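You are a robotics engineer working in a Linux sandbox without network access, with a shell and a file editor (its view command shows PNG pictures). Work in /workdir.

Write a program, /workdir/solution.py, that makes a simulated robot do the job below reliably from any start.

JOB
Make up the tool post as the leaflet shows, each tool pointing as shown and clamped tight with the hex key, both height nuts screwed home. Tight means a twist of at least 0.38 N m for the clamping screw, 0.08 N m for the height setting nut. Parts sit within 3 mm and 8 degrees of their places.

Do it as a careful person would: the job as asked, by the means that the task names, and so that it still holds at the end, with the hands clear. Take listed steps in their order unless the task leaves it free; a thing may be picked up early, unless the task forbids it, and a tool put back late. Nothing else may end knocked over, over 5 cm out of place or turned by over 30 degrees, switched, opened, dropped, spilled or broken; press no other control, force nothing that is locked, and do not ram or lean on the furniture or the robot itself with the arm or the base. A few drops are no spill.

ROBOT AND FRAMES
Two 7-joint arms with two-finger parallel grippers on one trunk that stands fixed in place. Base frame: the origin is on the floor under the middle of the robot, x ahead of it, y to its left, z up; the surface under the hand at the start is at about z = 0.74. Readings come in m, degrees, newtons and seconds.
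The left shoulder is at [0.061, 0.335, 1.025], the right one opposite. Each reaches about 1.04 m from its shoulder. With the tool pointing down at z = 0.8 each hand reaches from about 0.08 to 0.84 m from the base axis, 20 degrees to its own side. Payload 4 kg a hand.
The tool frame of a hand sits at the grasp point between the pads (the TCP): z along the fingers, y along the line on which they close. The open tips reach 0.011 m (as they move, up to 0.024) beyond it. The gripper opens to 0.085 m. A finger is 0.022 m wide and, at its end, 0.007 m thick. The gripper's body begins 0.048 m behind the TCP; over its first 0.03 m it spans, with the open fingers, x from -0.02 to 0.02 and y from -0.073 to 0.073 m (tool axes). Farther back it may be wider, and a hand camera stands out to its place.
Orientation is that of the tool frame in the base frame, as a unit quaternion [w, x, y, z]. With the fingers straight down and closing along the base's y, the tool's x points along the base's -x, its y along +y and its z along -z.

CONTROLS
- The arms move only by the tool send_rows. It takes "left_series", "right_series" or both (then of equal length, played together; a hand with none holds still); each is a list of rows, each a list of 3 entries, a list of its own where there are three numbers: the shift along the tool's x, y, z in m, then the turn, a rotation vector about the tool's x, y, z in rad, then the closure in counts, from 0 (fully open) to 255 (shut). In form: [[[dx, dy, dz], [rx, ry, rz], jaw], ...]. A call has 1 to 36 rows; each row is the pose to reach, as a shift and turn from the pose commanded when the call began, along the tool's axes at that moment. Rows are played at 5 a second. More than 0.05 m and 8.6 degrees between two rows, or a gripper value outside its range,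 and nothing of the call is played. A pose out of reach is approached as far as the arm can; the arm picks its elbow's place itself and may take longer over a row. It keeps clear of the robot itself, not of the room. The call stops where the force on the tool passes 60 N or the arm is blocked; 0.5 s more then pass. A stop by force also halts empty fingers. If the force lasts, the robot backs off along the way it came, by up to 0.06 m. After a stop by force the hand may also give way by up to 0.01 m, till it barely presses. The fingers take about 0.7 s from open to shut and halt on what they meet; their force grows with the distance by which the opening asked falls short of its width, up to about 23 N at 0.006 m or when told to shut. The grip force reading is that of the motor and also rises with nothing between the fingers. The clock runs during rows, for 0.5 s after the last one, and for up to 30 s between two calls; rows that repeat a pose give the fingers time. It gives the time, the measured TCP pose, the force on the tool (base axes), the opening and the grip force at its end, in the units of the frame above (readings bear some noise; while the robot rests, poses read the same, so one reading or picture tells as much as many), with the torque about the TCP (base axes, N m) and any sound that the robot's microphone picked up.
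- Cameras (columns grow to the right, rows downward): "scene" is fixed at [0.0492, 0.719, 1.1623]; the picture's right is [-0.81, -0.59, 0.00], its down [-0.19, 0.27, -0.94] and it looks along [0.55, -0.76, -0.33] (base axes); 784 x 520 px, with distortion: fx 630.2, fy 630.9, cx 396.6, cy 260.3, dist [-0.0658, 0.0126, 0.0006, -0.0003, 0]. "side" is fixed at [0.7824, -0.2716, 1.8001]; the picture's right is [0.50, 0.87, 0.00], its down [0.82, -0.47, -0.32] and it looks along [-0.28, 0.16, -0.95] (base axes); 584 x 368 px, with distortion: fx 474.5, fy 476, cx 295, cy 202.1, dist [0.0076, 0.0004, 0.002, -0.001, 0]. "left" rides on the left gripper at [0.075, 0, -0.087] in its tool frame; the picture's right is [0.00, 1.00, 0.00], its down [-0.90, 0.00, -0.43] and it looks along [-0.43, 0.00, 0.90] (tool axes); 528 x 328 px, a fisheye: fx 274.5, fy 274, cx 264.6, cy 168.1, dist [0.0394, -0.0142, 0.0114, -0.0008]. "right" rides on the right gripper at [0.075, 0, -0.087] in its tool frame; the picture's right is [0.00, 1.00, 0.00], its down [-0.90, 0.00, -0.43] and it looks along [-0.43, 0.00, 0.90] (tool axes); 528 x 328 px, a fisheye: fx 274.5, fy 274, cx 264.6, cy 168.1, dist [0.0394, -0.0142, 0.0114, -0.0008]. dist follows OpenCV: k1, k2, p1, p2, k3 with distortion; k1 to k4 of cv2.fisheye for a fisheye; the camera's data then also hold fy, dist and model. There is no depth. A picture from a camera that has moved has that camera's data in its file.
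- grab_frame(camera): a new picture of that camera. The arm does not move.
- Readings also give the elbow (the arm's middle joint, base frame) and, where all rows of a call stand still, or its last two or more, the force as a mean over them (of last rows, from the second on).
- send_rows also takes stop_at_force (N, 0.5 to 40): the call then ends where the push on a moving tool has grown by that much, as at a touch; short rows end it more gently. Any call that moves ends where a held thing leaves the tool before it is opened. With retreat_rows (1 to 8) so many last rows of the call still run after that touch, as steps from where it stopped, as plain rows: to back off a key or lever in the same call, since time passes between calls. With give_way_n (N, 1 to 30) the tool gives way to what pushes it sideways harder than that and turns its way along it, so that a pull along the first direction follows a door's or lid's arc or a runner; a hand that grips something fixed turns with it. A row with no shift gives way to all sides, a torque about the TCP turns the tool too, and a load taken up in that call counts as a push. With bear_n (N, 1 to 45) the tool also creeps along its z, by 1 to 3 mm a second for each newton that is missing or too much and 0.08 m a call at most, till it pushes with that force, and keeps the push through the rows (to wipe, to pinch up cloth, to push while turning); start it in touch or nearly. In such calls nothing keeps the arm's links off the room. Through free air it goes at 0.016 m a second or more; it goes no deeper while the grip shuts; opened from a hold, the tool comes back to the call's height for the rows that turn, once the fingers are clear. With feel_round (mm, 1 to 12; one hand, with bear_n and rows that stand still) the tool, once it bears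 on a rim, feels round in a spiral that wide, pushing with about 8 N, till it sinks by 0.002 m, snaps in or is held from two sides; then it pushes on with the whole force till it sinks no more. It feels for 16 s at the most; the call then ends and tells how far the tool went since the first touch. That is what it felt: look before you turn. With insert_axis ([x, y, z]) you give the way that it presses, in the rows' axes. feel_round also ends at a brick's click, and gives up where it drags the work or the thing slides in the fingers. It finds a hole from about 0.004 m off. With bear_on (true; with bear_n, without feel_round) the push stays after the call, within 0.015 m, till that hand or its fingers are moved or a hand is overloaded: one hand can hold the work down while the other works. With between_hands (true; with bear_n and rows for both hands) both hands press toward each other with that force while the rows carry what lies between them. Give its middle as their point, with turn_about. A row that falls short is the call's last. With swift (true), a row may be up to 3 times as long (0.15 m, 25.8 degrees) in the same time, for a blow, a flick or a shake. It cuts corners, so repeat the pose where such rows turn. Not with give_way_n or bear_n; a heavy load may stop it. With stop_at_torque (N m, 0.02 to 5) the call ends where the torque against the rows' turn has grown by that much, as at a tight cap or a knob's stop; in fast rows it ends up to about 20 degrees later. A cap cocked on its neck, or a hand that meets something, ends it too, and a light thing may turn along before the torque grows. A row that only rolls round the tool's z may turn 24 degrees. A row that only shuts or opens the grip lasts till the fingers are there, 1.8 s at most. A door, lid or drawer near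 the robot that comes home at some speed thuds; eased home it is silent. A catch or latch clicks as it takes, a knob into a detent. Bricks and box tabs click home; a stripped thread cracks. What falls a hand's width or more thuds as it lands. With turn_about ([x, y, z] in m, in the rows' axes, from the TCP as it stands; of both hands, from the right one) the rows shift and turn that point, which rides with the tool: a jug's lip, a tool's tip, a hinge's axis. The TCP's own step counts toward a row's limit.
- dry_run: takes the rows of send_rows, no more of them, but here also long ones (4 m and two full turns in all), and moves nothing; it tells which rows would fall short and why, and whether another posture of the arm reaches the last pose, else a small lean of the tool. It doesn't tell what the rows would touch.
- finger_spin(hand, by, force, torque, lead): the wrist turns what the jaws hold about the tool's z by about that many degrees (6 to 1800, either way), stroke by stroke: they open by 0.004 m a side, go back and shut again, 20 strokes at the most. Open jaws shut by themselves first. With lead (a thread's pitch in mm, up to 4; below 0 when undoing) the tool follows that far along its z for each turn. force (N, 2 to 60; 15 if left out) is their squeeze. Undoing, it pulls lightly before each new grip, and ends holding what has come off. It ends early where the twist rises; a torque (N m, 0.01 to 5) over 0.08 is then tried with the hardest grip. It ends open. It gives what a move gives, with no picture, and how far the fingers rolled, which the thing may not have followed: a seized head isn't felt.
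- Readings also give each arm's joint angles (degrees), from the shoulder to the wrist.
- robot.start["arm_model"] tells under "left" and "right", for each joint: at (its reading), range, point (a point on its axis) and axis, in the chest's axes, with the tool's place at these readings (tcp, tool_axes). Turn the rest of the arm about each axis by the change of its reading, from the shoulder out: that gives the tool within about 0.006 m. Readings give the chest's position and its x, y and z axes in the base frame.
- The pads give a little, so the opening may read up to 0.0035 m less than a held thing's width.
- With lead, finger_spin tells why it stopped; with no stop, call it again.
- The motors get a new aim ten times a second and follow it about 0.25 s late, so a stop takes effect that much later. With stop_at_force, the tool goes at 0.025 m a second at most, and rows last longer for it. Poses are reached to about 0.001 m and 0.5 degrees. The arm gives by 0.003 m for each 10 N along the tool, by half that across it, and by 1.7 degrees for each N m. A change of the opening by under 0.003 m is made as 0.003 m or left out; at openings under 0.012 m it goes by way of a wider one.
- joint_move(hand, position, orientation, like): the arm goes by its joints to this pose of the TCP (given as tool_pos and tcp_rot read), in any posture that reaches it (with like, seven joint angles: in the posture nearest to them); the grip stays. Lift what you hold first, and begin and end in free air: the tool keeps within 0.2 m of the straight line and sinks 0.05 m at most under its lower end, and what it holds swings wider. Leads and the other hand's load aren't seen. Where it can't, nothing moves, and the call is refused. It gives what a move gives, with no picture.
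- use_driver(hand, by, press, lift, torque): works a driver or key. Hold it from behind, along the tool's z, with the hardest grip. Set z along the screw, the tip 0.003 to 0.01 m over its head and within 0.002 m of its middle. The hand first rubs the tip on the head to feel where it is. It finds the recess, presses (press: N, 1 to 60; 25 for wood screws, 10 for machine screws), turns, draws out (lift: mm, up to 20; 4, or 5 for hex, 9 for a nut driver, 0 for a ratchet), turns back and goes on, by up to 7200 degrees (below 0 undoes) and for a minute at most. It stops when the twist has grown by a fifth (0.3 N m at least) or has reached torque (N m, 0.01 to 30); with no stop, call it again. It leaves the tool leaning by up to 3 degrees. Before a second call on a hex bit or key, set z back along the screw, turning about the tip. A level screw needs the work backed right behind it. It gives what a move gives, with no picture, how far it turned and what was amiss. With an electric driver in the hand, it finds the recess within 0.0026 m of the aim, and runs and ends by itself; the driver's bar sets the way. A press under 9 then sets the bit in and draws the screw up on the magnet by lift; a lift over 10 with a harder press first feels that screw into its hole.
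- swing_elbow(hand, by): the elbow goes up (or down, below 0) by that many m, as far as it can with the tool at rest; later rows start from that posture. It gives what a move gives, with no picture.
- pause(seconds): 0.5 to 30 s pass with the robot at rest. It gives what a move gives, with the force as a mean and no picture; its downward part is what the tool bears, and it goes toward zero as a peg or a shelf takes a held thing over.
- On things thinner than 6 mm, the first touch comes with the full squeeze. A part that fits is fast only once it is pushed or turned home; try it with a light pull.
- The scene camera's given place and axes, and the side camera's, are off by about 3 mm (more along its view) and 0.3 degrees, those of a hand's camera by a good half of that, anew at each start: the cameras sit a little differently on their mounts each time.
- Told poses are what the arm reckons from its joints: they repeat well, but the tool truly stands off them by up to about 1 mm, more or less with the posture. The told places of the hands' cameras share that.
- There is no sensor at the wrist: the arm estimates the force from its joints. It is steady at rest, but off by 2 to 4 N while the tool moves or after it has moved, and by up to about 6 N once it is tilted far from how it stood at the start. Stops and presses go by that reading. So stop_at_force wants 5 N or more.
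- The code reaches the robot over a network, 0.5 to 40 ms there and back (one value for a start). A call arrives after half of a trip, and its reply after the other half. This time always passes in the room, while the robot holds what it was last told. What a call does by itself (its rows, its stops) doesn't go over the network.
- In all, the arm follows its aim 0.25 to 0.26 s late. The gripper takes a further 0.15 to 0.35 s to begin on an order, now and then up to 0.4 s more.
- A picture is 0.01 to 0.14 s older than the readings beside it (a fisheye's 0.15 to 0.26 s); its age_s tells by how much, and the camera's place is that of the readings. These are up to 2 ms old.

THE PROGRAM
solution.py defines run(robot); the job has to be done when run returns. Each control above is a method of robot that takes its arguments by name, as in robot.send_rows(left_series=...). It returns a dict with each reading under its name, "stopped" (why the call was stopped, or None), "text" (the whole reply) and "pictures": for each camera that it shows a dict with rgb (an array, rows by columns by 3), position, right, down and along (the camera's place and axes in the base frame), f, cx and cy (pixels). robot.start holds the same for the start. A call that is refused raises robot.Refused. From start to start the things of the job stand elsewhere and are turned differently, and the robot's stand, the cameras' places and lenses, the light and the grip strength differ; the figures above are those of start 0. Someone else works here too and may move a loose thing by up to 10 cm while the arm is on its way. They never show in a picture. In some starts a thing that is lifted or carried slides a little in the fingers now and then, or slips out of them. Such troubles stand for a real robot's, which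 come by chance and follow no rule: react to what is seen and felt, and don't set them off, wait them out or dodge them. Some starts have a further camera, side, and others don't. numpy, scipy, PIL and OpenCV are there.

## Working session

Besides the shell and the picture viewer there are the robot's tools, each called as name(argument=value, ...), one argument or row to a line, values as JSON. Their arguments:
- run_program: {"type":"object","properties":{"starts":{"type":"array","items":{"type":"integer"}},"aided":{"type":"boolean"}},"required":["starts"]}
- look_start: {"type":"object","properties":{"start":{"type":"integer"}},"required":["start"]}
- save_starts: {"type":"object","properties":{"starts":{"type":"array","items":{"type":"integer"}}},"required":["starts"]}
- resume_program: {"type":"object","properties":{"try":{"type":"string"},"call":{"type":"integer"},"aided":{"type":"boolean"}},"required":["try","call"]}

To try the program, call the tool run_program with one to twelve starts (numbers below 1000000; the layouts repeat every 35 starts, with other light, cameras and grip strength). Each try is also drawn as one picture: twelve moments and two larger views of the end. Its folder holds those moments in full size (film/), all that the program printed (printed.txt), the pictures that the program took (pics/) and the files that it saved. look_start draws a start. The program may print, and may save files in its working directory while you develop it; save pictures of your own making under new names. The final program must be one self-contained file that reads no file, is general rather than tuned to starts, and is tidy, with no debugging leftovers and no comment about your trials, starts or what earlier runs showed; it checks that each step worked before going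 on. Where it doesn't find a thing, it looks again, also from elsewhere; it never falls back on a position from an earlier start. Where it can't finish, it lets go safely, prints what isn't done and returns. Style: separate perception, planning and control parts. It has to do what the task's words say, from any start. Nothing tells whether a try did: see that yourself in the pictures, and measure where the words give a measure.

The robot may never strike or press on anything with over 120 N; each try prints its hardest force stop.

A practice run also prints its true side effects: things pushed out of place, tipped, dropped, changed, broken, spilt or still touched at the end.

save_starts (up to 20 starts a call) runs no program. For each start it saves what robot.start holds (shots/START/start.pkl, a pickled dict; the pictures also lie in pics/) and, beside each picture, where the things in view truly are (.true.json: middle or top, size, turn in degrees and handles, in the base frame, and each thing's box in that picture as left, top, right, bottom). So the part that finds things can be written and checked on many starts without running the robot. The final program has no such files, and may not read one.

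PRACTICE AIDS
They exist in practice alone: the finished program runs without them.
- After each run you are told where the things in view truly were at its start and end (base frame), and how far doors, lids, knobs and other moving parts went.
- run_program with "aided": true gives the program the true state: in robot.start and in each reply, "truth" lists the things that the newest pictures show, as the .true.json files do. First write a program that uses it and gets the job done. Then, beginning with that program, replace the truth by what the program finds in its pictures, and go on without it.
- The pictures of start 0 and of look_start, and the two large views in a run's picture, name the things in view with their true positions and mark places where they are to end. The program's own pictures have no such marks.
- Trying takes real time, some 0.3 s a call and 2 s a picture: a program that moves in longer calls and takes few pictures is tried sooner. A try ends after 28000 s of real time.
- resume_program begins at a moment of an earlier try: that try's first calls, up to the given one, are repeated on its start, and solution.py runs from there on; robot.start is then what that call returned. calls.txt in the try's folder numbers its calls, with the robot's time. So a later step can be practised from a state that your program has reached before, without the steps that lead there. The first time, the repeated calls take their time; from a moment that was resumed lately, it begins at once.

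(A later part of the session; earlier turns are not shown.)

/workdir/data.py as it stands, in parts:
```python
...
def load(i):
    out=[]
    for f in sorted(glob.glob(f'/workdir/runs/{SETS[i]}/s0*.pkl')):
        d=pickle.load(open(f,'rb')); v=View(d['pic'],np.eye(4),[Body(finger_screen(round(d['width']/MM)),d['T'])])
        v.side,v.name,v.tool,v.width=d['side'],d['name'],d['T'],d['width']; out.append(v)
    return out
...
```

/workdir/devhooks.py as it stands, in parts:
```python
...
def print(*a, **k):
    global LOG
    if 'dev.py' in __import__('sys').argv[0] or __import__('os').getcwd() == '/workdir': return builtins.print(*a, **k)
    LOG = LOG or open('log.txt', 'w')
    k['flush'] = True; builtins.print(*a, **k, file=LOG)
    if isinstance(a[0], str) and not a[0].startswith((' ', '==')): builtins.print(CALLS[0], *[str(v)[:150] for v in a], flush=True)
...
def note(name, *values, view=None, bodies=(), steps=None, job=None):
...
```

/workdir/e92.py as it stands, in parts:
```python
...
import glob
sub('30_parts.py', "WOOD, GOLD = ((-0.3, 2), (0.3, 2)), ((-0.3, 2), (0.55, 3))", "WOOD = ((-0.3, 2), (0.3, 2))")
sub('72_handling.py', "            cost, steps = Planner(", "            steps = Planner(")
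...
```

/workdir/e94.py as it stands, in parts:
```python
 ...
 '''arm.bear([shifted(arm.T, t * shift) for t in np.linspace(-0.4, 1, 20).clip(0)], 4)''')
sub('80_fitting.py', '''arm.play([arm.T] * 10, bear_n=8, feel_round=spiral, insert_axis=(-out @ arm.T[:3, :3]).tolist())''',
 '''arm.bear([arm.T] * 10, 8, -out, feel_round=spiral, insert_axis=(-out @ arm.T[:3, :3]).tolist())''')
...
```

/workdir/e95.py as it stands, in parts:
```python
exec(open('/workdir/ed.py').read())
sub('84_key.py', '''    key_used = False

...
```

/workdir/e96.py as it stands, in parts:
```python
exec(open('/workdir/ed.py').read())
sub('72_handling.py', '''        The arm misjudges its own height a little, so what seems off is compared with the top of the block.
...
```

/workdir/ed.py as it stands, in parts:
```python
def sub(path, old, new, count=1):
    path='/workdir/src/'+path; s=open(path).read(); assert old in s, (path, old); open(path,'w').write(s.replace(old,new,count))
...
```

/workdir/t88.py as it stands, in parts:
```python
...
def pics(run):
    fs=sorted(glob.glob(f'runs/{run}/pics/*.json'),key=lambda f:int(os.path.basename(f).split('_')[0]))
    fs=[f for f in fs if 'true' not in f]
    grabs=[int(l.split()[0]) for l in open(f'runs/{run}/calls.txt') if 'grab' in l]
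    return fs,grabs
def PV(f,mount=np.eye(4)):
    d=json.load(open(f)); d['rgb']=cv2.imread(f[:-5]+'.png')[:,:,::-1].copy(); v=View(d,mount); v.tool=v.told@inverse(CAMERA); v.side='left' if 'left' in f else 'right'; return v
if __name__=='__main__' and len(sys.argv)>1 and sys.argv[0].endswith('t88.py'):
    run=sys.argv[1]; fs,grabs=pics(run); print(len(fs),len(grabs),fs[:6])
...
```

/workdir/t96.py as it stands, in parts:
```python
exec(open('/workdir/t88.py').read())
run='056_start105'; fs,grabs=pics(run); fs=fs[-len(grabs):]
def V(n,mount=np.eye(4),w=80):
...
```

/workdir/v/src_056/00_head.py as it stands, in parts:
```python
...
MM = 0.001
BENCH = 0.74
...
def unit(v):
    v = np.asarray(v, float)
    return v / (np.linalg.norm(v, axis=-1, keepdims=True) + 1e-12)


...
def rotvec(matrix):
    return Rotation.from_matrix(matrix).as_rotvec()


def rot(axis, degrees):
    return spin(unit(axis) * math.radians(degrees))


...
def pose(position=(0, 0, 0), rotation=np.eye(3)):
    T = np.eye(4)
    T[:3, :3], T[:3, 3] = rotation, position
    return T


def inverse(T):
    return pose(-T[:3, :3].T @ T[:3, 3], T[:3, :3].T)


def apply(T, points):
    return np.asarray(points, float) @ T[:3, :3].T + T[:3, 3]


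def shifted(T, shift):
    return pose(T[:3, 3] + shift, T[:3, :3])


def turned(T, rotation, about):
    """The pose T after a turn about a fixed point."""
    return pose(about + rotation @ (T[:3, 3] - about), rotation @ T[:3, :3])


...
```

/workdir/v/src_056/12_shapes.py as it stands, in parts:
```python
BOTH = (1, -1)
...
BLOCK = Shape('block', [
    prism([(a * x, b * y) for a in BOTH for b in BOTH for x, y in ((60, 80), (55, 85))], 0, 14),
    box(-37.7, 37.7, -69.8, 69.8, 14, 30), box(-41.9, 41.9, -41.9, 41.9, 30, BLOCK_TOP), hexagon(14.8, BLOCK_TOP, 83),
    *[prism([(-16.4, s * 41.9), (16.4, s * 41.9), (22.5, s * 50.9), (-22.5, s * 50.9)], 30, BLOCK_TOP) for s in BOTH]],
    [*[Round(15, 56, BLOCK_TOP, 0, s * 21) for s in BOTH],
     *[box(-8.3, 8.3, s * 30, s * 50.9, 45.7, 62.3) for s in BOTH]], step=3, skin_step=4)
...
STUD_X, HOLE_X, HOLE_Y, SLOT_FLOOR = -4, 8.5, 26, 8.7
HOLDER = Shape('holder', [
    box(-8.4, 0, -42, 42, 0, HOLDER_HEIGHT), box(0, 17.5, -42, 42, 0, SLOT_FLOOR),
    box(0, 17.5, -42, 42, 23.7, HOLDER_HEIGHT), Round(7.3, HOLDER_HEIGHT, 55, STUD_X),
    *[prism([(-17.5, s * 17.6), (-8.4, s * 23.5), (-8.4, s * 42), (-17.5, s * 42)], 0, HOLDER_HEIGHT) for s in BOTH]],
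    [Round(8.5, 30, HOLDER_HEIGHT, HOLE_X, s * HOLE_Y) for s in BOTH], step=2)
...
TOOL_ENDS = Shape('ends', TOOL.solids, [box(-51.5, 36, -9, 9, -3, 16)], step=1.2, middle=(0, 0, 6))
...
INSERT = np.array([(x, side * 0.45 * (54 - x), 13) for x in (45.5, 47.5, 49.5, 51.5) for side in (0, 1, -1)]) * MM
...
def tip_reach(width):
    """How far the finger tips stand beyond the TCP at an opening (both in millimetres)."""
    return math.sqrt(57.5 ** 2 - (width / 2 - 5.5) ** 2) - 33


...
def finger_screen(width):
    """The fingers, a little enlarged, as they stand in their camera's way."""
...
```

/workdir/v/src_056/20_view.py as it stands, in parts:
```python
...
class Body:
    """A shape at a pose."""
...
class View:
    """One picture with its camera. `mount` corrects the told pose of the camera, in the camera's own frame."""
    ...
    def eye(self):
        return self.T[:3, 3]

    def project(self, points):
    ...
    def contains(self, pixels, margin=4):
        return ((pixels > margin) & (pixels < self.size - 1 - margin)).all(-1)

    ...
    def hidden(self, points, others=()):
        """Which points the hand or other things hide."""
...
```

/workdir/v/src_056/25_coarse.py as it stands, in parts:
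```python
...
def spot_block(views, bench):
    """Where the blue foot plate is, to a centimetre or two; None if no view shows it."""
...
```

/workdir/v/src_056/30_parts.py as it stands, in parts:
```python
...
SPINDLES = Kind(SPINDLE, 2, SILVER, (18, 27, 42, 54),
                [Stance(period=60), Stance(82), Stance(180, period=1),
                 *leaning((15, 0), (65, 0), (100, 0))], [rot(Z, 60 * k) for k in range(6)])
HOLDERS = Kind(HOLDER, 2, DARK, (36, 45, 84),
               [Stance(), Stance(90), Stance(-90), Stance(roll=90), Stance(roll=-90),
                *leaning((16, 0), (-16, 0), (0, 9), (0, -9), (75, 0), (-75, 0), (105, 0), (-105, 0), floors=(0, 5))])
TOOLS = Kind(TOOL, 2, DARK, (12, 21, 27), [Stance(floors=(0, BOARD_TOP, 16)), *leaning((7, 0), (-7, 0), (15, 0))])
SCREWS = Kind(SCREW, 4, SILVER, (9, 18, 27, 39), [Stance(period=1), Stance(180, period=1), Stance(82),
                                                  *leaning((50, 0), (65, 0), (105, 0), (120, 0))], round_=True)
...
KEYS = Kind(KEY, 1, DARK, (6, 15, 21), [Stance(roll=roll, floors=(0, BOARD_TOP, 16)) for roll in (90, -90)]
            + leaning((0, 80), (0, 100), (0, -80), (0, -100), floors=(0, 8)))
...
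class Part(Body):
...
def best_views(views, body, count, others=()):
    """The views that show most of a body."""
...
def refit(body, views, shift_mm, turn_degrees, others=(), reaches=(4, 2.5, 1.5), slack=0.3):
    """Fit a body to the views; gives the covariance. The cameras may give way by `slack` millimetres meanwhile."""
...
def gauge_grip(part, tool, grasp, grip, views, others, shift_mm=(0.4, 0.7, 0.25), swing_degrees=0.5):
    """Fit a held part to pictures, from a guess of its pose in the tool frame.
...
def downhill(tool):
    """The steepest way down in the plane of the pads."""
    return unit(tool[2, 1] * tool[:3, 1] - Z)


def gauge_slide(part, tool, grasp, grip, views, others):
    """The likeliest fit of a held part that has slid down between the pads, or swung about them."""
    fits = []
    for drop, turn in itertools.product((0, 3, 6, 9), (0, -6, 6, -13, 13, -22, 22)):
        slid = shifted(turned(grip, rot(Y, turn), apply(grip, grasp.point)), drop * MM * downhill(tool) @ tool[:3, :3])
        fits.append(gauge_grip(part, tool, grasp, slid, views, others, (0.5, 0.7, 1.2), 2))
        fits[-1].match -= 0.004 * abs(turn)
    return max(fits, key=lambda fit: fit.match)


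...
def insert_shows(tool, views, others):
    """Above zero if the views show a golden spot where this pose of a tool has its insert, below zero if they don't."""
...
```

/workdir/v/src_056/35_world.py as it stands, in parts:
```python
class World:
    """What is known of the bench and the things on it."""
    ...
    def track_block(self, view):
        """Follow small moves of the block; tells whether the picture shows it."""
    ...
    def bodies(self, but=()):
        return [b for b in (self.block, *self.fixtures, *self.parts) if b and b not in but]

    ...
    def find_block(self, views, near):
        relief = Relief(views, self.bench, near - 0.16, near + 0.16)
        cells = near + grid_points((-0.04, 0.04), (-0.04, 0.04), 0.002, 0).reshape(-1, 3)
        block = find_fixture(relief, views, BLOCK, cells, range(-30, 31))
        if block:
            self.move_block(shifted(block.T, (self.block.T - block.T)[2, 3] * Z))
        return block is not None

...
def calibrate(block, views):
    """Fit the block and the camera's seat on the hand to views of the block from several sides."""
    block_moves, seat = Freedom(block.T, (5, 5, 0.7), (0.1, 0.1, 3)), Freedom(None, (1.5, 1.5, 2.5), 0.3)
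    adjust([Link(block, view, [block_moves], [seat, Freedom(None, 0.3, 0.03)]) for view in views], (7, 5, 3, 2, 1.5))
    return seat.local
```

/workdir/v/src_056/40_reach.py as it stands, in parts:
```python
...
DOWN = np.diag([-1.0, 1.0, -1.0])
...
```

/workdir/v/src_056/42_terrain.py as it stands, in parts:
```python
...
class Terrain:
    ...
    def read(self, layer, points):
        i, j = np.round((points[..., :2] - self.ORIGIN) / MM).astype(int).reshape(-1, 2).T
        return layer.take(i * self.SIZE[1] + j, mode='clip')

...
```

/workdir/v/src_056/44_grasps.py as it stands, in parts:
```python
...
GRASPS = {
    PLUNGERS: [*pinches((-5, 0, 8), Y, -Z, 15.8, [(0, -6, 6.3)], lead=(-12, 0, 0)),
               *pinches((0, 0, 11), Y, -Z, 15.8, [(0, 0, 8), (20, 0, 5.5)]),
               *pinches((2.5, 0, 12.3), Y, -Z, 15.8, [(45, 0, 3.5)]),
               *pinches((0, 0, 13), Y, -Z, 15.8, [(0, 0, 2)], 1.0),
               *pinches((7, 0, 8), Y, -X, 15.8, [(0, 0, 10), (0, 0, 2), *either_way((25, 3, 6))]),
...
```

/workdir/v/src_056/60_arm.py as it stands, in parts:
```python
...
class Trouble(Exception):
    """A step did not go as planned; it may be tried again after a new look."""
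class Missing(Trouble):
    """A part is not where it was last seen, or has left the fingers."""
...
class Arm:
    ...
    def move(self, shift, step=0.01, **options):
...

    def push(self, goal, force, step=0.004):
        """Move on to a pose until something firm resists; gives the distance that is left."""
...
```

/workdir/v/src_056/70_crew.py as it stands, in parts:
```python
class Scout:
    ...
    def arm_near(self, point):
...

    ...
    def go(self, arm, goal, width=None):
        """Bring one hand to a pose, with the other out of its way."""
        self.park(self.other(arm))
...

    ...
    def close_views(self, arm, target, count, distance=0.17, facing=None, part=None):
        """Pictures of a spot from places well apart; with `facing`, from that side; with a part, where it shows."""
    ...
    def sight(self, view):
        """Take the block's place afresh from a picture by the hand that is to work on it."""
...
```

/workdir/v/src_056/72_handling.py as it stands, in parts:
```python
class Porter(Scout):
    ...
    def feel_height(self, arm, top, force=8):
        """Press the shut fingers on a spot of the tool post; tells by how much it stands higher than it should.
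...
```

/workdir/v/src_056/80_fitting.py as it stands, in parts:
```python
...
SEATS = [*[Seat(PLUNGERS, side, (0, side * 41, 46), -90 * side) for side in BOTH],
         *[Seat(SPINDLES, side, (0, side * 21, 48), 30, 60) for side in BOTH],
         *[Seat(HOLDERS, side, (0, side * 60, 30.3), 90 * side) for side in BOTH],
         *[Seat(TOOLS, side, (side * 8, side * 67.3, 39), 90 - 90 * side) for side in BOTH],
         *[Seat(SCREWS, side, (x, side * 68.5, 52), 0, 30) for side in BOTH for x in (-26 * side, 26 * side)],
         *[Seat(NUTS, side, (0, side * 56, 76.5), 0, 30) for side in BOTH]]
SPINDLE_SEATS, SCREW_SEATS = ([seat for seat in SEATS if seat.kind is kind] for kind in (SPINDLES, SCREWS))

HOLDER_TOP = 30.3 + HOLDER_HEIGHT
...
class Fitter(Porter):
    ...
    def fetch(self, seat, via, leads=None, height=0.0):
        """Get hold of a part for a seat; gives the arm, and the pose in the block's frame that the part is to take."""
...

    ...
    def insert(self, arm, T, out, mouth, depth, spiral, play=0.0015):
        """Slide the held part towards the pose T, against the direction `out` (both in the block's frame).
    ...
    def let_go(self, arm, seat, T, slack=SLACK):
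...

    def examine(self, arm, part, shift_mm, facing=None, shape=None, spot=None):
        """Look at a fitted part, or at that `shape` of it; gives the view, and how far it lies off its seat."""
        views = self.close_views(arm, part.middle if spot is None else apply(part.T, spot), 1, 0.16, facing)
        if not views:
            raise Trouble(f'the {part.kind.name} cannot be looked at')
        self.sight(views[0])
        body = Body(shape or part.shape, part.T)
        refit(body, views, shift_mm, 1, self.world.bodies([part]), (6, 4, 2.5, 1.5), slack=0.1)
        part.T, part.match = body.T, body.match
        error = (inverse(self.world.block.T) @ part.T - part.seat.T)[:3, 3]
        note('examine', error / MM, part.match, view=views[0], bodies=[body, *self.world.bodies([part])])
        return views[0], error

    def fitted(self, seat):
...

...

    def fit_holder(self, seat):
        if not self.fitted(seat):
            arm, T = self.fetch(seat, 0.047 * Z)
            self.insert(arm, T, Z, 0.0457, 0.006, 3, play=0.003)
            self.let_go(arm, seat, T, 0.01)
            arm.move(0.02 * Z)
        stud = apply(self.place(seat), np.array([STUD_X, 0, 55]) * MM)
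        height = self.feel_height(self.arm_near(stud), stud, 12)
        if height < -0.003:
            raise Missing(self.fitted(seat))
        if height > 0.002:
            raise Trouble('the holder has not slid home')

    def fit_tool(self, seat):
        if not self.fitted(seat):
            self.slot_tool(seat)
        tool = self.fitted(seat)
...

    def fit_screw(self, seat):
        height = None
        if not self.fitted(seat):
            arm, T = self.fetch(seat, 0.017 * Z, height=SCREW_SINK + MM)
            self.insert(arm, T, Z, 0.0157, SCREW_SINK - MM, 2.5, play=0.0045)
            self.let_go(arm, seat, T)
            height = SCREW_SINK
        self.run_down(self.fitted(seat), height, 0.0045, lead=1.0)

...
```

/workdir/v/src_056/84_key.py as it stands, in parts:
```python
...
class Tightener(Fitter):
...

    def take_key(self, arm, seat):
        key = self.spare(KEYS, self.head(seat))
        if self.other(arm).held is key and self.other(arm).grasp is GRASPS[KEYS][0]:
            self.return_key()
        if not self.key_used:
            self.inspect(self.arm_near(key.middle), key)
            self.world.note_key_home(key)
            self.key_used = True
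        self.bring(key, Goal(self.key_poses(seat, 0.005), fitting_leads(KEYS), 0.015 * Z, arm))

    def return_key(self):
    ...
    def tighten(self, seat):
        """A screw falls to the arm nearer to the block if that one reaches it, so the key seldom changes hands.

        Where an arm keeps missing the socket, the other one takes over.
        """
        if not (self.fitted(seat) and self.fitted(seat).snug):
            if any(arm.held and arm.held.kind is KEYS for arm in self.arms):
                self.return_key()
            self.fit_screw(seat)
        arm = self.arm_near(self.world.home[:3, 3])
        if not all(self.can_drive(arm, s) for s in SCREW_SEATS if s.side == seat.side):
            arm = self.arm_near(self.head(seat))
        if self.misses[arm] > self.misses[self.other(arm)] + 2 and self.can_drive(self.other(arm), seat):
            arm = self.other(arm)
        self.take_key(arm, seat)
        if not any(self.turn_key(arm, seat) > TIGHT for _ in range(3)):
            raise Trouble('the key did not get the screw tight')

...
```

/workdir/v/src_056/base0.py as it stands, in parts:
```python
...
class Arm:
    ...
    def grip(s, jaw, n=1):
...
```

View /workdir/v/a.png

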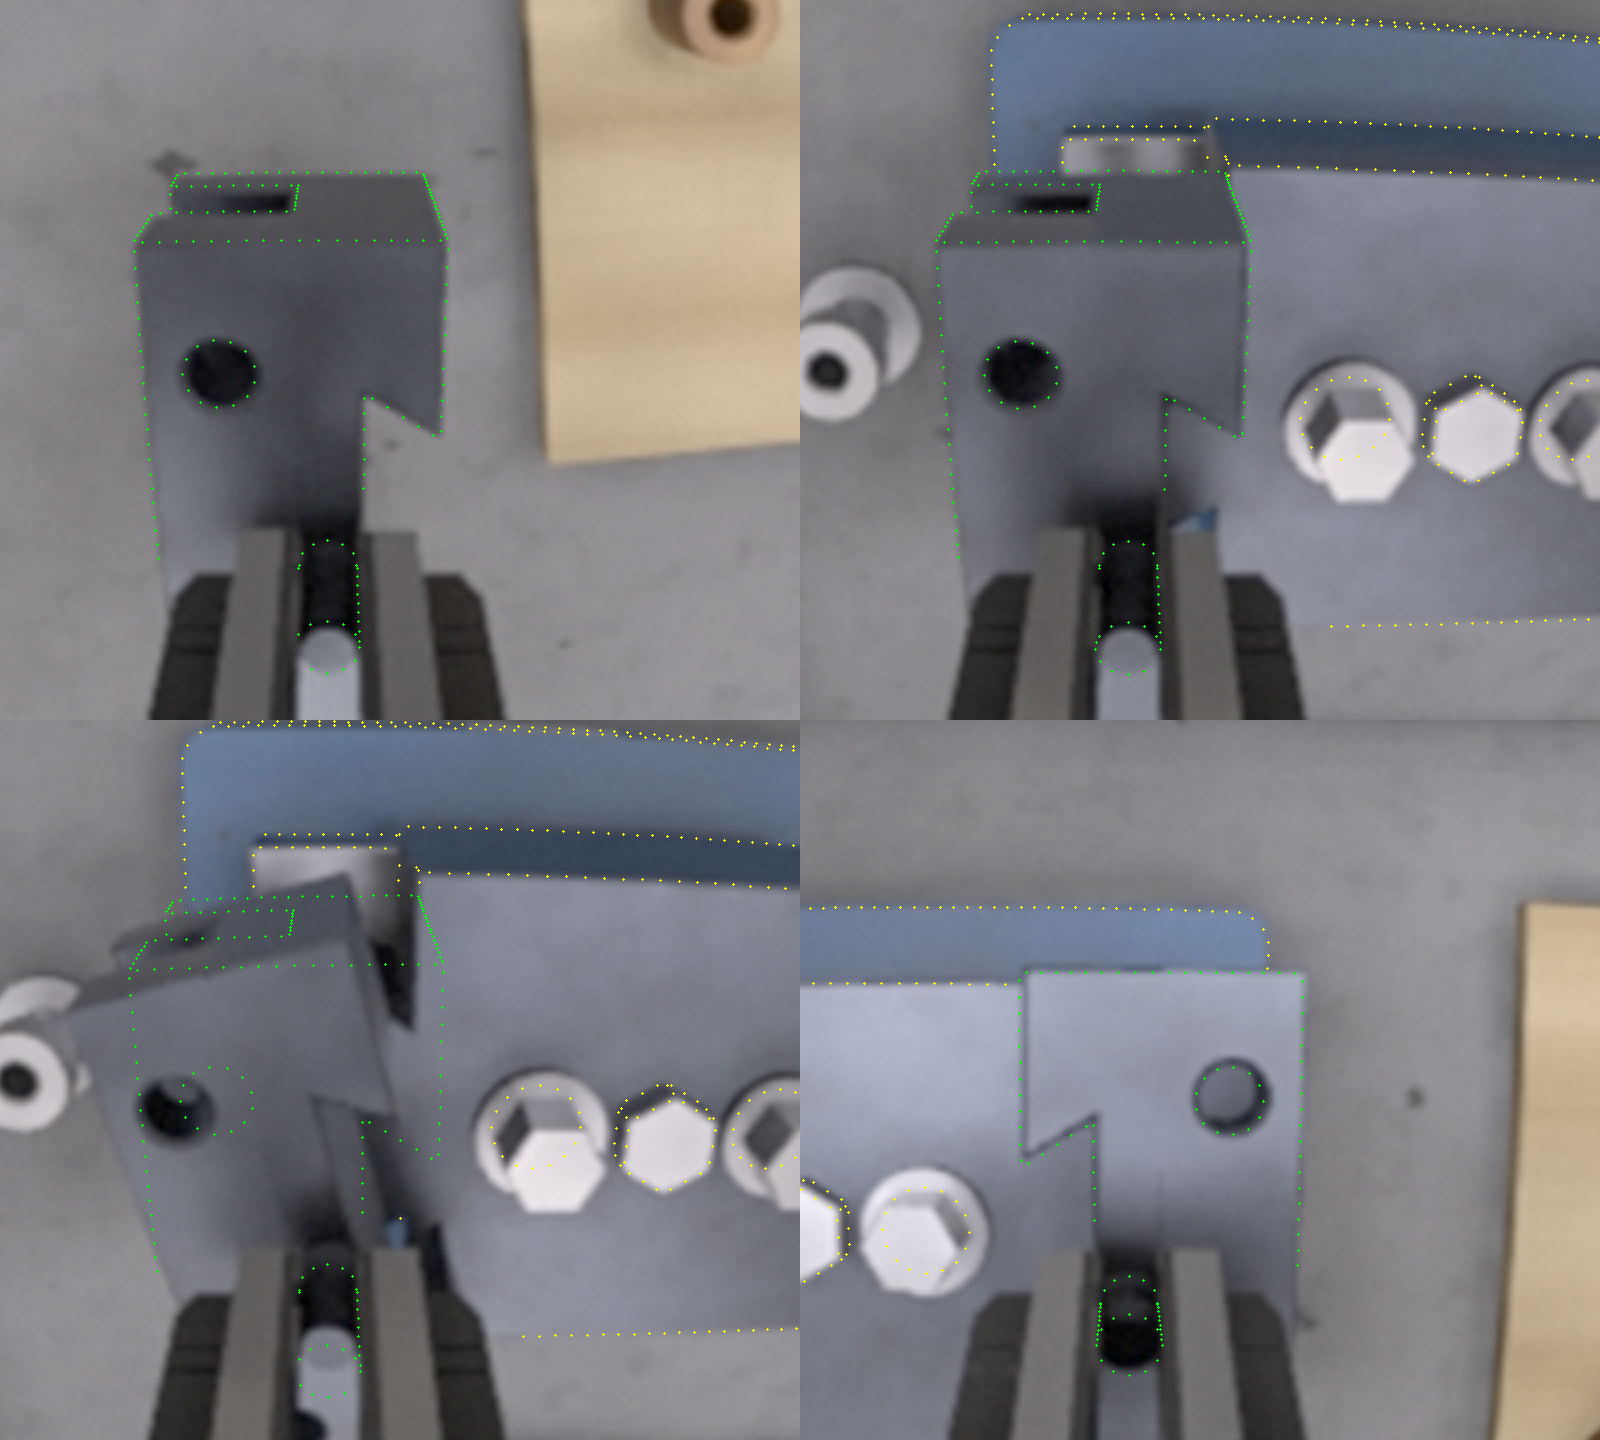

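```bash
cd /workdir; cat > v/p57.py <<'E'
exec(open('/workdir/ed.py').read())
sub('30_parts.py','''    """The likeliest fit of a held part that has slid down between the pads, or swung about them."""
    fits = []
    for drop, turn in itertools.product((0, 3, 6, 9), (0, -6, 6, -13, 13, -22, 22)):
        slid = shifted(turned(grip, rot(Y, turn), apply(grip, grasp.point)), drop * MM * downhill(tool) @ tool[:3, :3])
        fits.append(gauge_grip(part, tool, grasp, slid, views, others, (0.5, 0.7, 1.2), 2))
        fits[-1].match -= 0.004 * abs(turn)
    return max(fits, key=lambda fit: fit.match)
''','''    """The likeliest fit of a held part that has slid down between the pads, swung about them, or spun on its stud."""
    fits, turns = [], [(Y, turn) for turn in (0, -6, 6, -13, 13, -22, 22)]
    turns += [(grip[:3, 2], s * turn) for turn in (5, 10, 15, 21, 28) for s in BOTH if grasp.hanging]
    for drop, (axis, turn) in itertools.product((0, 3, 6, 9), turns):
        slid = shifted(turned(grip, rot(axis, turn), apply(grip, grasp.point)),
                       drop * MM * downhill(tool) @ tool[:3, :3])
        fits.append(gauge_grip(part, tool, grasp, slid, views, others, (0.5, 0.7, 1.2), 2))
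        fits[-1].match -= 0.004 * abs(turn)
    return max(fits, key=lambda fit: fit.match)


def find_stray_holder(view, T, others):
    """The pose of a holder that has missed its dovetail and stands before it or above it; None if it has the pose T."""
    fits = [Part(HOLDERS, T @ pose(np.array([out, along, rise]) * MM, rot(Z, yaw)))
            for out, rise in ((0, 0), (5, 0), (9, 0), (13, 0), (0, 16), (0, 31), (0, 46))
            for along in (0, -5, 5) for yaw in (0, -9, 9, -18, 18)]
    for fit in fits:
        refit(fit, [view], (2, 2, 0.5), (0.5, 0.5, 3), others, (6, 4, 2.5, 1.5), slack=0.1)
    seated = [fit for fit in fits if np.linalg.norm((fit.T - T)[:3, 3]) < 0.003]
    best = max(fits, key=lambda fit: fit.match)
    note('stray?', max([0, *(fit.match for fit in seated)]), best.match, (inverse(T) @ best.T)[:3, 3] / MM, view=view, bodies=[best])
    return best.T if best.match > max([0.3, *(fit.match for fit in seated)]) + 0.15 else None


def find_swing(view, T, others):
    """By how far a tool's point has swung out of its slot from the pose T, about the screw at its square end."""
    fits = [Body(TOOL_ENDS, T @ turned(np.eye(4), rot(Z, yaw), -0.034 * X)) for yaw in range(9)]
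    for fit in fits:
        refit(fit, [view], (2.5, 1, 0.3), (0.1, 0.1, 1), others, (5, 3, 2, 1.5), slack=0.1)
    best = max(fits, key=lambda fit: fit.match + 0.3 * insert_shows(fit, [view], ()) + 0.1 * (fit is fits[0]))
    note('swing', apply(inverse(T) @ best.T, INSERT[0])[1] / MM, best.match, fits[0].match, view=view, bodies=[best])
    return apply(inverse(T) @ best.T, INSERT[0])[1] if best.match > 0.45 else 0.0
''')
E
cp -r src v/src_056b; python3 v/p57.py; cat ed.py; ./f.sh; cat > t97.py <<'E'
exec(open('/workdir/t88.py').read())
import time
def setup(run):
    global fs,grabs
    fs,grabs=pics(run); fs=fs[-len(grabs):]
def V(n,mount=np.eye(4),w=80):
    f=fs[grabs.index(n)]; v=PV(f); t=v.tool; d=json.load(open(f)); d['rgb']=v.rgb
    u=View(d,mount,[Body(finger_screen(w),t)]); u.tool=t; u.side=v.side; return u
def calib(run):
    setup(run)
    vs=[V(n) for n in grabs[:24]]
    st=[]
    for f in glob.glob(f'runs/{run}/pics/000_*.json'):
        if 'true' in f: continue
        d=json.load(open(f)); d['rgb']=cv2.imread(f[:-5]+'.png')[:,:,::-1].copy(); st.append(View(d))
    mid=spot_block(st,BENCH)+0.012*X
    W=World(BENCH); W.block=Body(BLOCK,pose(mid)); W.find_block(vs[:8]+vs[12:20],mid); M={}
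    for side in ('left','right'):
        L=[v for v in vs if v.side==side]
        M[side]=calibrate(W.block,L[8:12]+best_views(L[:8],W.block,2))
    return W,M
if __name__=='__main__' and sys.argv[0].endswith('t97.py'):
  W,M=calib('056_start105')
  v=V(232,M['left'],7); g=GRASPS[HOLDERS][1]; part=Part(HOLDERS,v.tool@inverse(g.T)); t0=time.time()
  for n,gi in ((215,1),(219,1),(232,1),(268,2)):
    v=V(n,M['left'],7); g=GRASPS[HOLDERS][gi]; t0=time.time()
    f=gauge_grip(part,v.tool,g,inverse(g.T),[v],[]); s=gauge_slide(part,v.tool,g,inverse(g.T),[v],[]); ch=inverse(v.tool)@s.T@g.T
    print(n,round(f.match,2),round(s.match,2),np.round(np.degrees(rotvec(ch[:3,:3])),1),np.round((apply(inverse(v.tool)@s.T,g.point)-apply(inverse(g.T),g.point))/MM,1),round(time.time()-t0,2))
  seats=[s for s in SEATS if s.kind is HOLDERS]
  for n in grabs:
    if not 250<n<345: continue
    v=V(n); v=V(n,M[v.side],10)
    for s in seats:
        T=W.block.T@s.T; mid=apply(T,HOLDER.middle)
        if not v.contains(v.project(mid[None]),40).all() or np.linalg.norm(v.eye-mid)>0.24: continue
        W.track_block(v); T=W.block.T@s.T; t0=time.time()
        r=find_stray_holder(v,T,[W.block]); print(n,s.name,None if r is None else np.round((inverse(T)@r)[:3,3]/MM,1),round(time.time()-t0,1))
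E
time python3 t97.py
```

```text
def sub(path, old, new, count=1):
    path='/workdir/src/'+path; s=open(path).read(); assert old in s, (path, old); open(path,'w').write(s.replace(old,new,count))
def cut(path, a, b, new):
    path='/workdir/src/'+path; s=open(path).read(); i=s.index(a); j=s.index(b,i+1) if b else len(s); open(path,'w').write(s[:i]+new+s[j:])
3560 solution.py
215 0.69 0.69 [-0.  -0.2  0. ] [ 0.2 -0.3  0.7] 1.33
219 0.61 0.61 [0.1 0.3 0.4] [-0.4 -0.3  1.5] 1.33
232 0.2 0.56 [ -1.4   1.1 -15.2] [-0.3 -0.5  5. ] 1.01
268 0.69 0.75 [0.4 2.2 0.2] [ 0.3 -0.1  1.2] 0.76
   0 stray? 0.21 0.81 [ 5.05  5.24 -0.09] 
268 the left holder [ 5.1  5.2 -0.1] 1.8
   0 stray? 0.18 0.62 [ 0.93  2.77 47.53] 
268 the right holder [ 0.9  2.8 47.5] 1.3
   0 stray? 0.24 0.43 [ 5.89  5.19 -0.82] 
302 the left holder None 2.0
   0 stray? 0.64 0.64 [1.67 0.04 0.63] 
302 the right holder None 1.5
   0 stray? 0.28 0.42 [ 1.02 -0.58 16.66] 
329 the left holder None 1.4
   0 stray? 0.68 0.68 [-0.37  0.59  1.12] 
329 the right holder None 1.4
real	0m21.003s
user	0m21.609s
sys	0m0.224s
```

```bash
cd /workdir; cat > v/p58.py <<'E'
exec(open('/workdir/ed.py').read())
sub('80_fitting.py','''SPINDLE_SEATS, SCREW_SEATS = ([seat for seat in SEATS if seat.kind is kind] for kind in (SPINDLES, SCREWS))
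''','''SPINDLE_SEATS, TOOL_SEATS, SCREW_SEATS = ([s for s in SEATS if s.kind is kind] for kind in (SPINDLES, TOOLS, SCREWS))
''')
sub('80_fitting.py','''    def examine(self, arm, part, shift_mm, facing=None, shape=None, spot=None):
        """Look at a fitted part, or at that `shape` of it; gives the view, and how far it lies off its seat."""
        views = self.close_views(arm, part.middle if spot is None else apply(part.T, spot), 1, 0.16, facing)
        if not views:
            raise Trouble(f'the {part.kind.name} cannot be looked at')
        self.sight(views[0])
        body = Body(shape or part.shape, part.T)
        refit(body, views, shift_mm, 1, self.world.bodies([part]), (6, 4, 2.5, 1.5), slack=0.1)
        part.T, part.match = body.T, body.match
        error = (inverse(self.world.block.T) @ part.T - part.seat.T)[:3, 3]
        note('examine', error / MM, part.match, view=views[0], bodies=[body, *self.world.bodies([part])])
        return views[0], error
''','''    def look_at(self, arm, part, facing, spot=None):
        """A close view of a fitted part, or of a spot on it."""
        views = self.close_views(arm, part.middle if spot is None else apply(part.T, spot), 1, 0.16, facing)
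        if not views:
            raise Trouble(f'the {part.kind.name} cannot be looked at')
        self.sight(views[0])
        return views[0]

    def examine(self, arm, part, shift_mm, facing, shape=None, spot=None):
        """Look at a fitted part, or at that `shape` of it; gives the view, and how far it lies off its seat."""
        view = self.look_at(arm, part, facing, spot)
        body = Body(shape or part.shape, part.T)
        refit(body, [view], shift_mm, 1, self.world.bodies([part]), (6, 4, 2.5, 1.5), slack=0.1)
        part.T, part.match = body.T, body.match
        error = (inverse(self.world.block.T) @ part.T - part.seat.T)[:3, 3]
        note('examine', error / MM, part.match, view=view, bodies=[body, *self.world.bodies([part])])
        return view, error
''')
sub('80_fitting.py','''    def fit_holder(self, seat):
        if not self.fitted(seat):
            arm, T = self.fetch(seat, 0.047 * Z)
            self.insert(arm, T, Z, 0.0457, 0.006, 3, play=0.003)
            self.let_go(arm, seat, T, 0.01)
            arm.move(0.02 * Z)
        stud = apply(self.place(seat), np.array([STUD_X, 0, 55]) * MM)
        height = self.feel_height(self.arm_near(stud), stud, 12)
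        if height < -0.003:
            raise Missing(self.fitted(seat))
''','''    def fit_holder(self, seat):
        if not self.fitted(seat):
            arm, T = self.fetch(seat, 0.047 * Z)
            self.insert(arm, T, Z, 0.0457, 0.006, 3, play=0.003)
            self.let_go(arm, seat, T, 0.01)
            arm.move(0.02 * Z)
        holder, arm = self.fitted(seat), self.arm_near(self.place(seat)[:3, 3])
        view = self.look_at(arm, holder, unit(Z + 0.3 * seat.side * Y))
        stray = find_stray_holder(view, self.place(seat), self.world.bodies([holder]))
        if stray is not None:
            holder.seat, holder.T = None, stray
            raise Trouble('the holder has missed its dovetail')
        height = self.feel_height(arm, apply(self.place(seat), np.array([STUD_X, 0, 55]) * MM), 12)
        if height < -0.003:
            raise Missing(holder)
''')
sub('80_fitting.py','''    def fit_screw(self, seat):
''','''    def true_tool(self, seat):
        """See that a tool has not swung out of its slot under its loose screws; if it has, push its point back."""
        tool, arm = self.fitted(seat), self.arm_near(self.place(seat)[:3, 3])
        for play in (0.003, 0.003, 0.004, 0.005):
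            view = self.look_at(arm, tool, Z, INSERT[0])
            swung, place = find_swing(view, self.place(seat), self.world.bodies([tool])), self.place(seat)
            if swung < play:
                return
            side = place @ pose(np.array([50, 13, 3]) * MM, rot(Y, 6) @ DOWN) @ pose(-tip_reach(0) * MM * Z)
            goal = min([side, side @ pose(rotation=rot(Z, 180))], key=arm.reach.strain)
            start = shifted(goal, (swung + 0.006) * place[:3, 1])
            self.go(arm, shifted(start, 0.035 * Z), 0.0)
            if arm.push(start, 8, step=0.01) < 0.003:
                arm.push(goal, 12, step=0.002)
            note('trued', (arm.T - goal)[:3, 3] / MM, arm.force)
            arm.play([shifted(arm.T, 0.005 * place[:3, 1] + z * Z) for z in (0, 0.015, 0.035)])
        raise Trouble('the tool has swung out of its slot')

    def fit_screw(self, seat):
''')
sub('84_key.py','''        Where an arm keeps missing the socket, the other one takes over.
        """
        if not (self.fitted(seat) and self.fitted(seat).snug):
            if any(arm.held and arm.held.kind is KEYS for arm in self.arms):
                self.return_key()
            self.fit_screw(seat)
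''','''        Where an arm keeps missing the socket, the other one takes over. A key that is in no hand may have fallen on a
        tool that is not yet clamped.
        """
        if not (self.fitted(seat) and self.fitted(seat).snug):
            if self.holding_key():
                self.return_key()
            self.fit_screw(seat)
        if not self.holding_key():
            for slot in TOOL_SEATS[seat.side < 0:]:
                self.true_tool(slot)
''')
sub('84_key.py','''    def take_key(self, arm, seat):
''','''    def holding_key(self):
        return any(arm.held and arm.held.kind is KEYS for arm in self.arms)

    def take_key(self, arm, seat):
''')
E
python3 v/p58.py; ./f.sh; cat > t98.py <<'E'
exec(open('/workdir/t97.py').read())
run=sys.argv[1]; W,M=calib(run); lo,hi=int(sys.argv[2]),int(sys.argv[3])
hs=[s for s in SEATS if s.kind is HOLDERS]; ts=TOOL_SEATS
note0=note; out=[]
def note(*a,**k): out.append(a)
first=True
for n in grabs:
    if not lo<=n<=hi: continue
    v=V(n); v=V(n,M[v.side],80)
    if first:
        best=None
        for dx in np.arange(-0.13,0.01,0.008):
          for dy in (-0.008,0,0.008):
            b=Body(BLOCK,shifted(W.block.T,[dx,dy,0])); refit(b,[v],(3,3,0.01),(0.01,0.01,2),[Body(HOLDER,b.T@s.T) for s in hs],(9,6,4,2.5,1.5),slack=0.5)
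            if best is None or b.evidence>best.evidence: best=b
        if best.match<0.55: continue
        W.block.T=best.T; first=False
        W.parts=[Part(s.kind,W.block.T@s.T) for s in hs+ts]
        for p,s in zip(W.parts,hs+ts): p.seat=s
    for p in W.parts:
        s=p.seat; spot=apply(p.T,INSERT[0]) if s.kind is TOOLS else p.middle
        if not v.contains(v.project(spot[None]),50).all() or not 0.12<np.linalg.norm(v.eye-spot)<0.21 or (v.eye-spot)[2]<0.6*np.linalg.norm(v.eye-spot): continue
        if v.hidden(spot[None]+0.02*Z*(s.kind is HOLDERS),W.bodies([p])).all(): continue
        if not W.track_block(v): continue
        if s.kind is TOOLS and 't' in sys.argv[4]: find_swing(v,p.T,W.bodies([p])); print(n,s.name[4:9],'swing %.1f %.2f %.2f'%out[-1][1:],end=' | ')
        if s.kind is HOLDERS and 'h' in sys.argv[4]:
            r=find_stray_holder(v,p.T,W.bodies([p])); print(n,s.name[4:9],'%.2f %.2f'%out[-1][1:3],'' if r is None else 'STRAY!',end=' | ')
print()
E
time python3 t98.py 056_start126 394 1260 t & (for r in 106 112 114; do echo $r; python3 t98.py 056_start$r 500 1000 t; done); wait
```

```text
3595 solution.py
106
538 left  swing 0.2 0.47 0.47 | 545 left  swing 0.9 0.67 0.67 | 564 left  swing -1.1 0.71 0.71 | 578 left  swing -0.6 0.56 0.56 | 655 right swing 0.3 0.72 0.72 | 769 left  swing -0.6 0.64 0.64 | 820 left  swing 1.1 0.79 0.79 | 894 right swing 1.3 0.71 0.71 | 930 right swing 1.5 0.72 0.72 | 981 right swing 0.5 0.64 0.64 | 984 right swing 0.8 0.68 0.68 | 
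112
394 right swing -1.5 0.72 0.72 | 470 left  swing 2.6 0.59 0.59 | 477 left  swing 2.5 0.66 0.66 | 619 right swing -0.2 0.66 0.66 | 674 left  swing 0.6 0.72 0.72 | 799 left  swing 2.6 0.61 0.61 | 845 left  swing 3.6 0.74 0.74 | 859 right swing -0.6 0.66 0.66 | 936 right swing 7.7 0.69 0.19 | 942 right swing 8.0 0.70 0.10 | 945 right swing 6.8 0.71 0.20 | 949 right swing 5.7 0.73 0.26 | 952 right swing 6.6 0.67 0.16 | 958 right swing 6.0 0.56 0.17 | 1036 right swing 7.3 0.69 0.56 | 1039 right swing 7.7 0.72 0.24 | 1090 right swing 4.8 0.69 0.69 | 1128 right swing 5.5 0.62 0.21 | 1152 left  swing 2.4 0.72 0.72 | 1195 right swing 4.9 0.57 0.19 | 1209 right swing 3.7 0.58 0.58 | 1217 right swing 4.1 0.65 0.28 | 1231 right swing 3.6 0.77 0.77 | 1245 left  swing 2.7 0.70 0.70 | 1248 right swing 5.2 0.79 0.46 | 
533 right swing 1.9 0.70 0.70 | 569 right swing 1.0 0.68 0.68 | 598 right swing 1.7 0.52 0.52 | 652 left  swing -1.7 0.79 0.79 | 715 left  swing -0.5 0.72 0.72 | 718 left  swing -0.1 0.62 0.62 | 760 left  swing 0.4 0.72 0.72 | 774 right swing 1.7 0.64 0.64 | 821 right swing -0.6 0.77 0.77 | 824 right swing 0.8 0.66 0.66 | 866 right swing -0.1 0.68 0.68 | 932 left  swing -0.4 0.70 0.70 | 941 left  swing 0.6 0.69 0.69 | 944 left  swing 0.6 0.65 0.65 | 948 left  swing -1.0 0.64 0.64 | 969 left  swing -0.1 0.79 0.79 | 
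114
506 right swing 1.1 0.73 0.73 | 616 left  swing 2.9 0.63 0.63 | 625 left  swing 1.4 0.66 0.66 | 667 right swing 2.4 0.69 0.69 | 697 right swing 3.1 0.57 0.57 | 705 right swing 0.9 0.67 0.67 | 736 right swing -0.1 0.49 0.49 | 756 left  swing 2.4 0.77 0.77 | 820 left  swing 1.7 0.63 0.63 | 859 left  swing 6.2 0.52 0.33 | 877 right swing 1.2 0.69 0.69 | 893 right swing 1.4 0.73 0.73 | 958 right swing 1.8 0.62 0.62 | 961 right swing 2.6 0.69 0.69 | 
real	0m20.896s
user	0m20.154s
sys	0m0.263s
```

```bash
cd /workdir; cat > v/p59.py <<'E'
exec(open('/workdir/ed.py').read())
sub('80_fitting.py','for play in (0.003, 0.003, 0.004, 0.005):','for play in (0.0037, 0.0037, 0.0045, 0.005):')
sub('80_fitting.py','np.array([50, 13, 3])','np.array([50, 14, 3])')
E
python3 v/p59.py; ./f.sh; time (python3 t98.py 056_start126 394 700 h & (for r in 106 ; do echo $r; python3 t98.py 056_start$r 380 700 h; done); wait; python3 t98.py 056_start118 394 640 h & python3 t98.py 056_start133 394 640 h; wait)
```

```text
3595 solution.py
106
394 left  0.76 0.76  | 394 right 0.69 0.69  | 413 left  0.61 0.61  | 413 right 0.76 0.76  | 470 left  0.58 0.58  | 477 left  0.60 0.60  | 512 right 0.63 0.63  | 521 right 0.50 0.50  | 619 right 0.54 0.54  | 671 left  0.61 0.61  | 674 left  0.54 0.54  | 
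401 left  0.69 0.69  | 405 right 0.45 0.45  | 423 left  0.78 0.78  | 423 right 0.70 0.70  | 431 left  0.78 0.78  | 431 right 0.70 0.70  | 474 left  0.45 0.45  | 481 left  0.70 0.70  | 538 left  0.59 0.59  | 545 left  0.64 0.64  | 564 left  0.46 0.46  | 578 left  0.41 0.41  | 616 right 0.49 0.49  | 655 right 0.65 0.65  | 

413 left  0.72 0.72  | 433 right 0.42 0.42  | 453 left  0.75 0.75  | 453 right 0.68 0.68  | 481 left  0.66 0.66  | 513 left  0.48 0.48  | 589 right 0.57 0.57  | 596 right 0.54 0.54  | 
real	1m11.530s
user	1m51.474s
sys	0m0.985s
```

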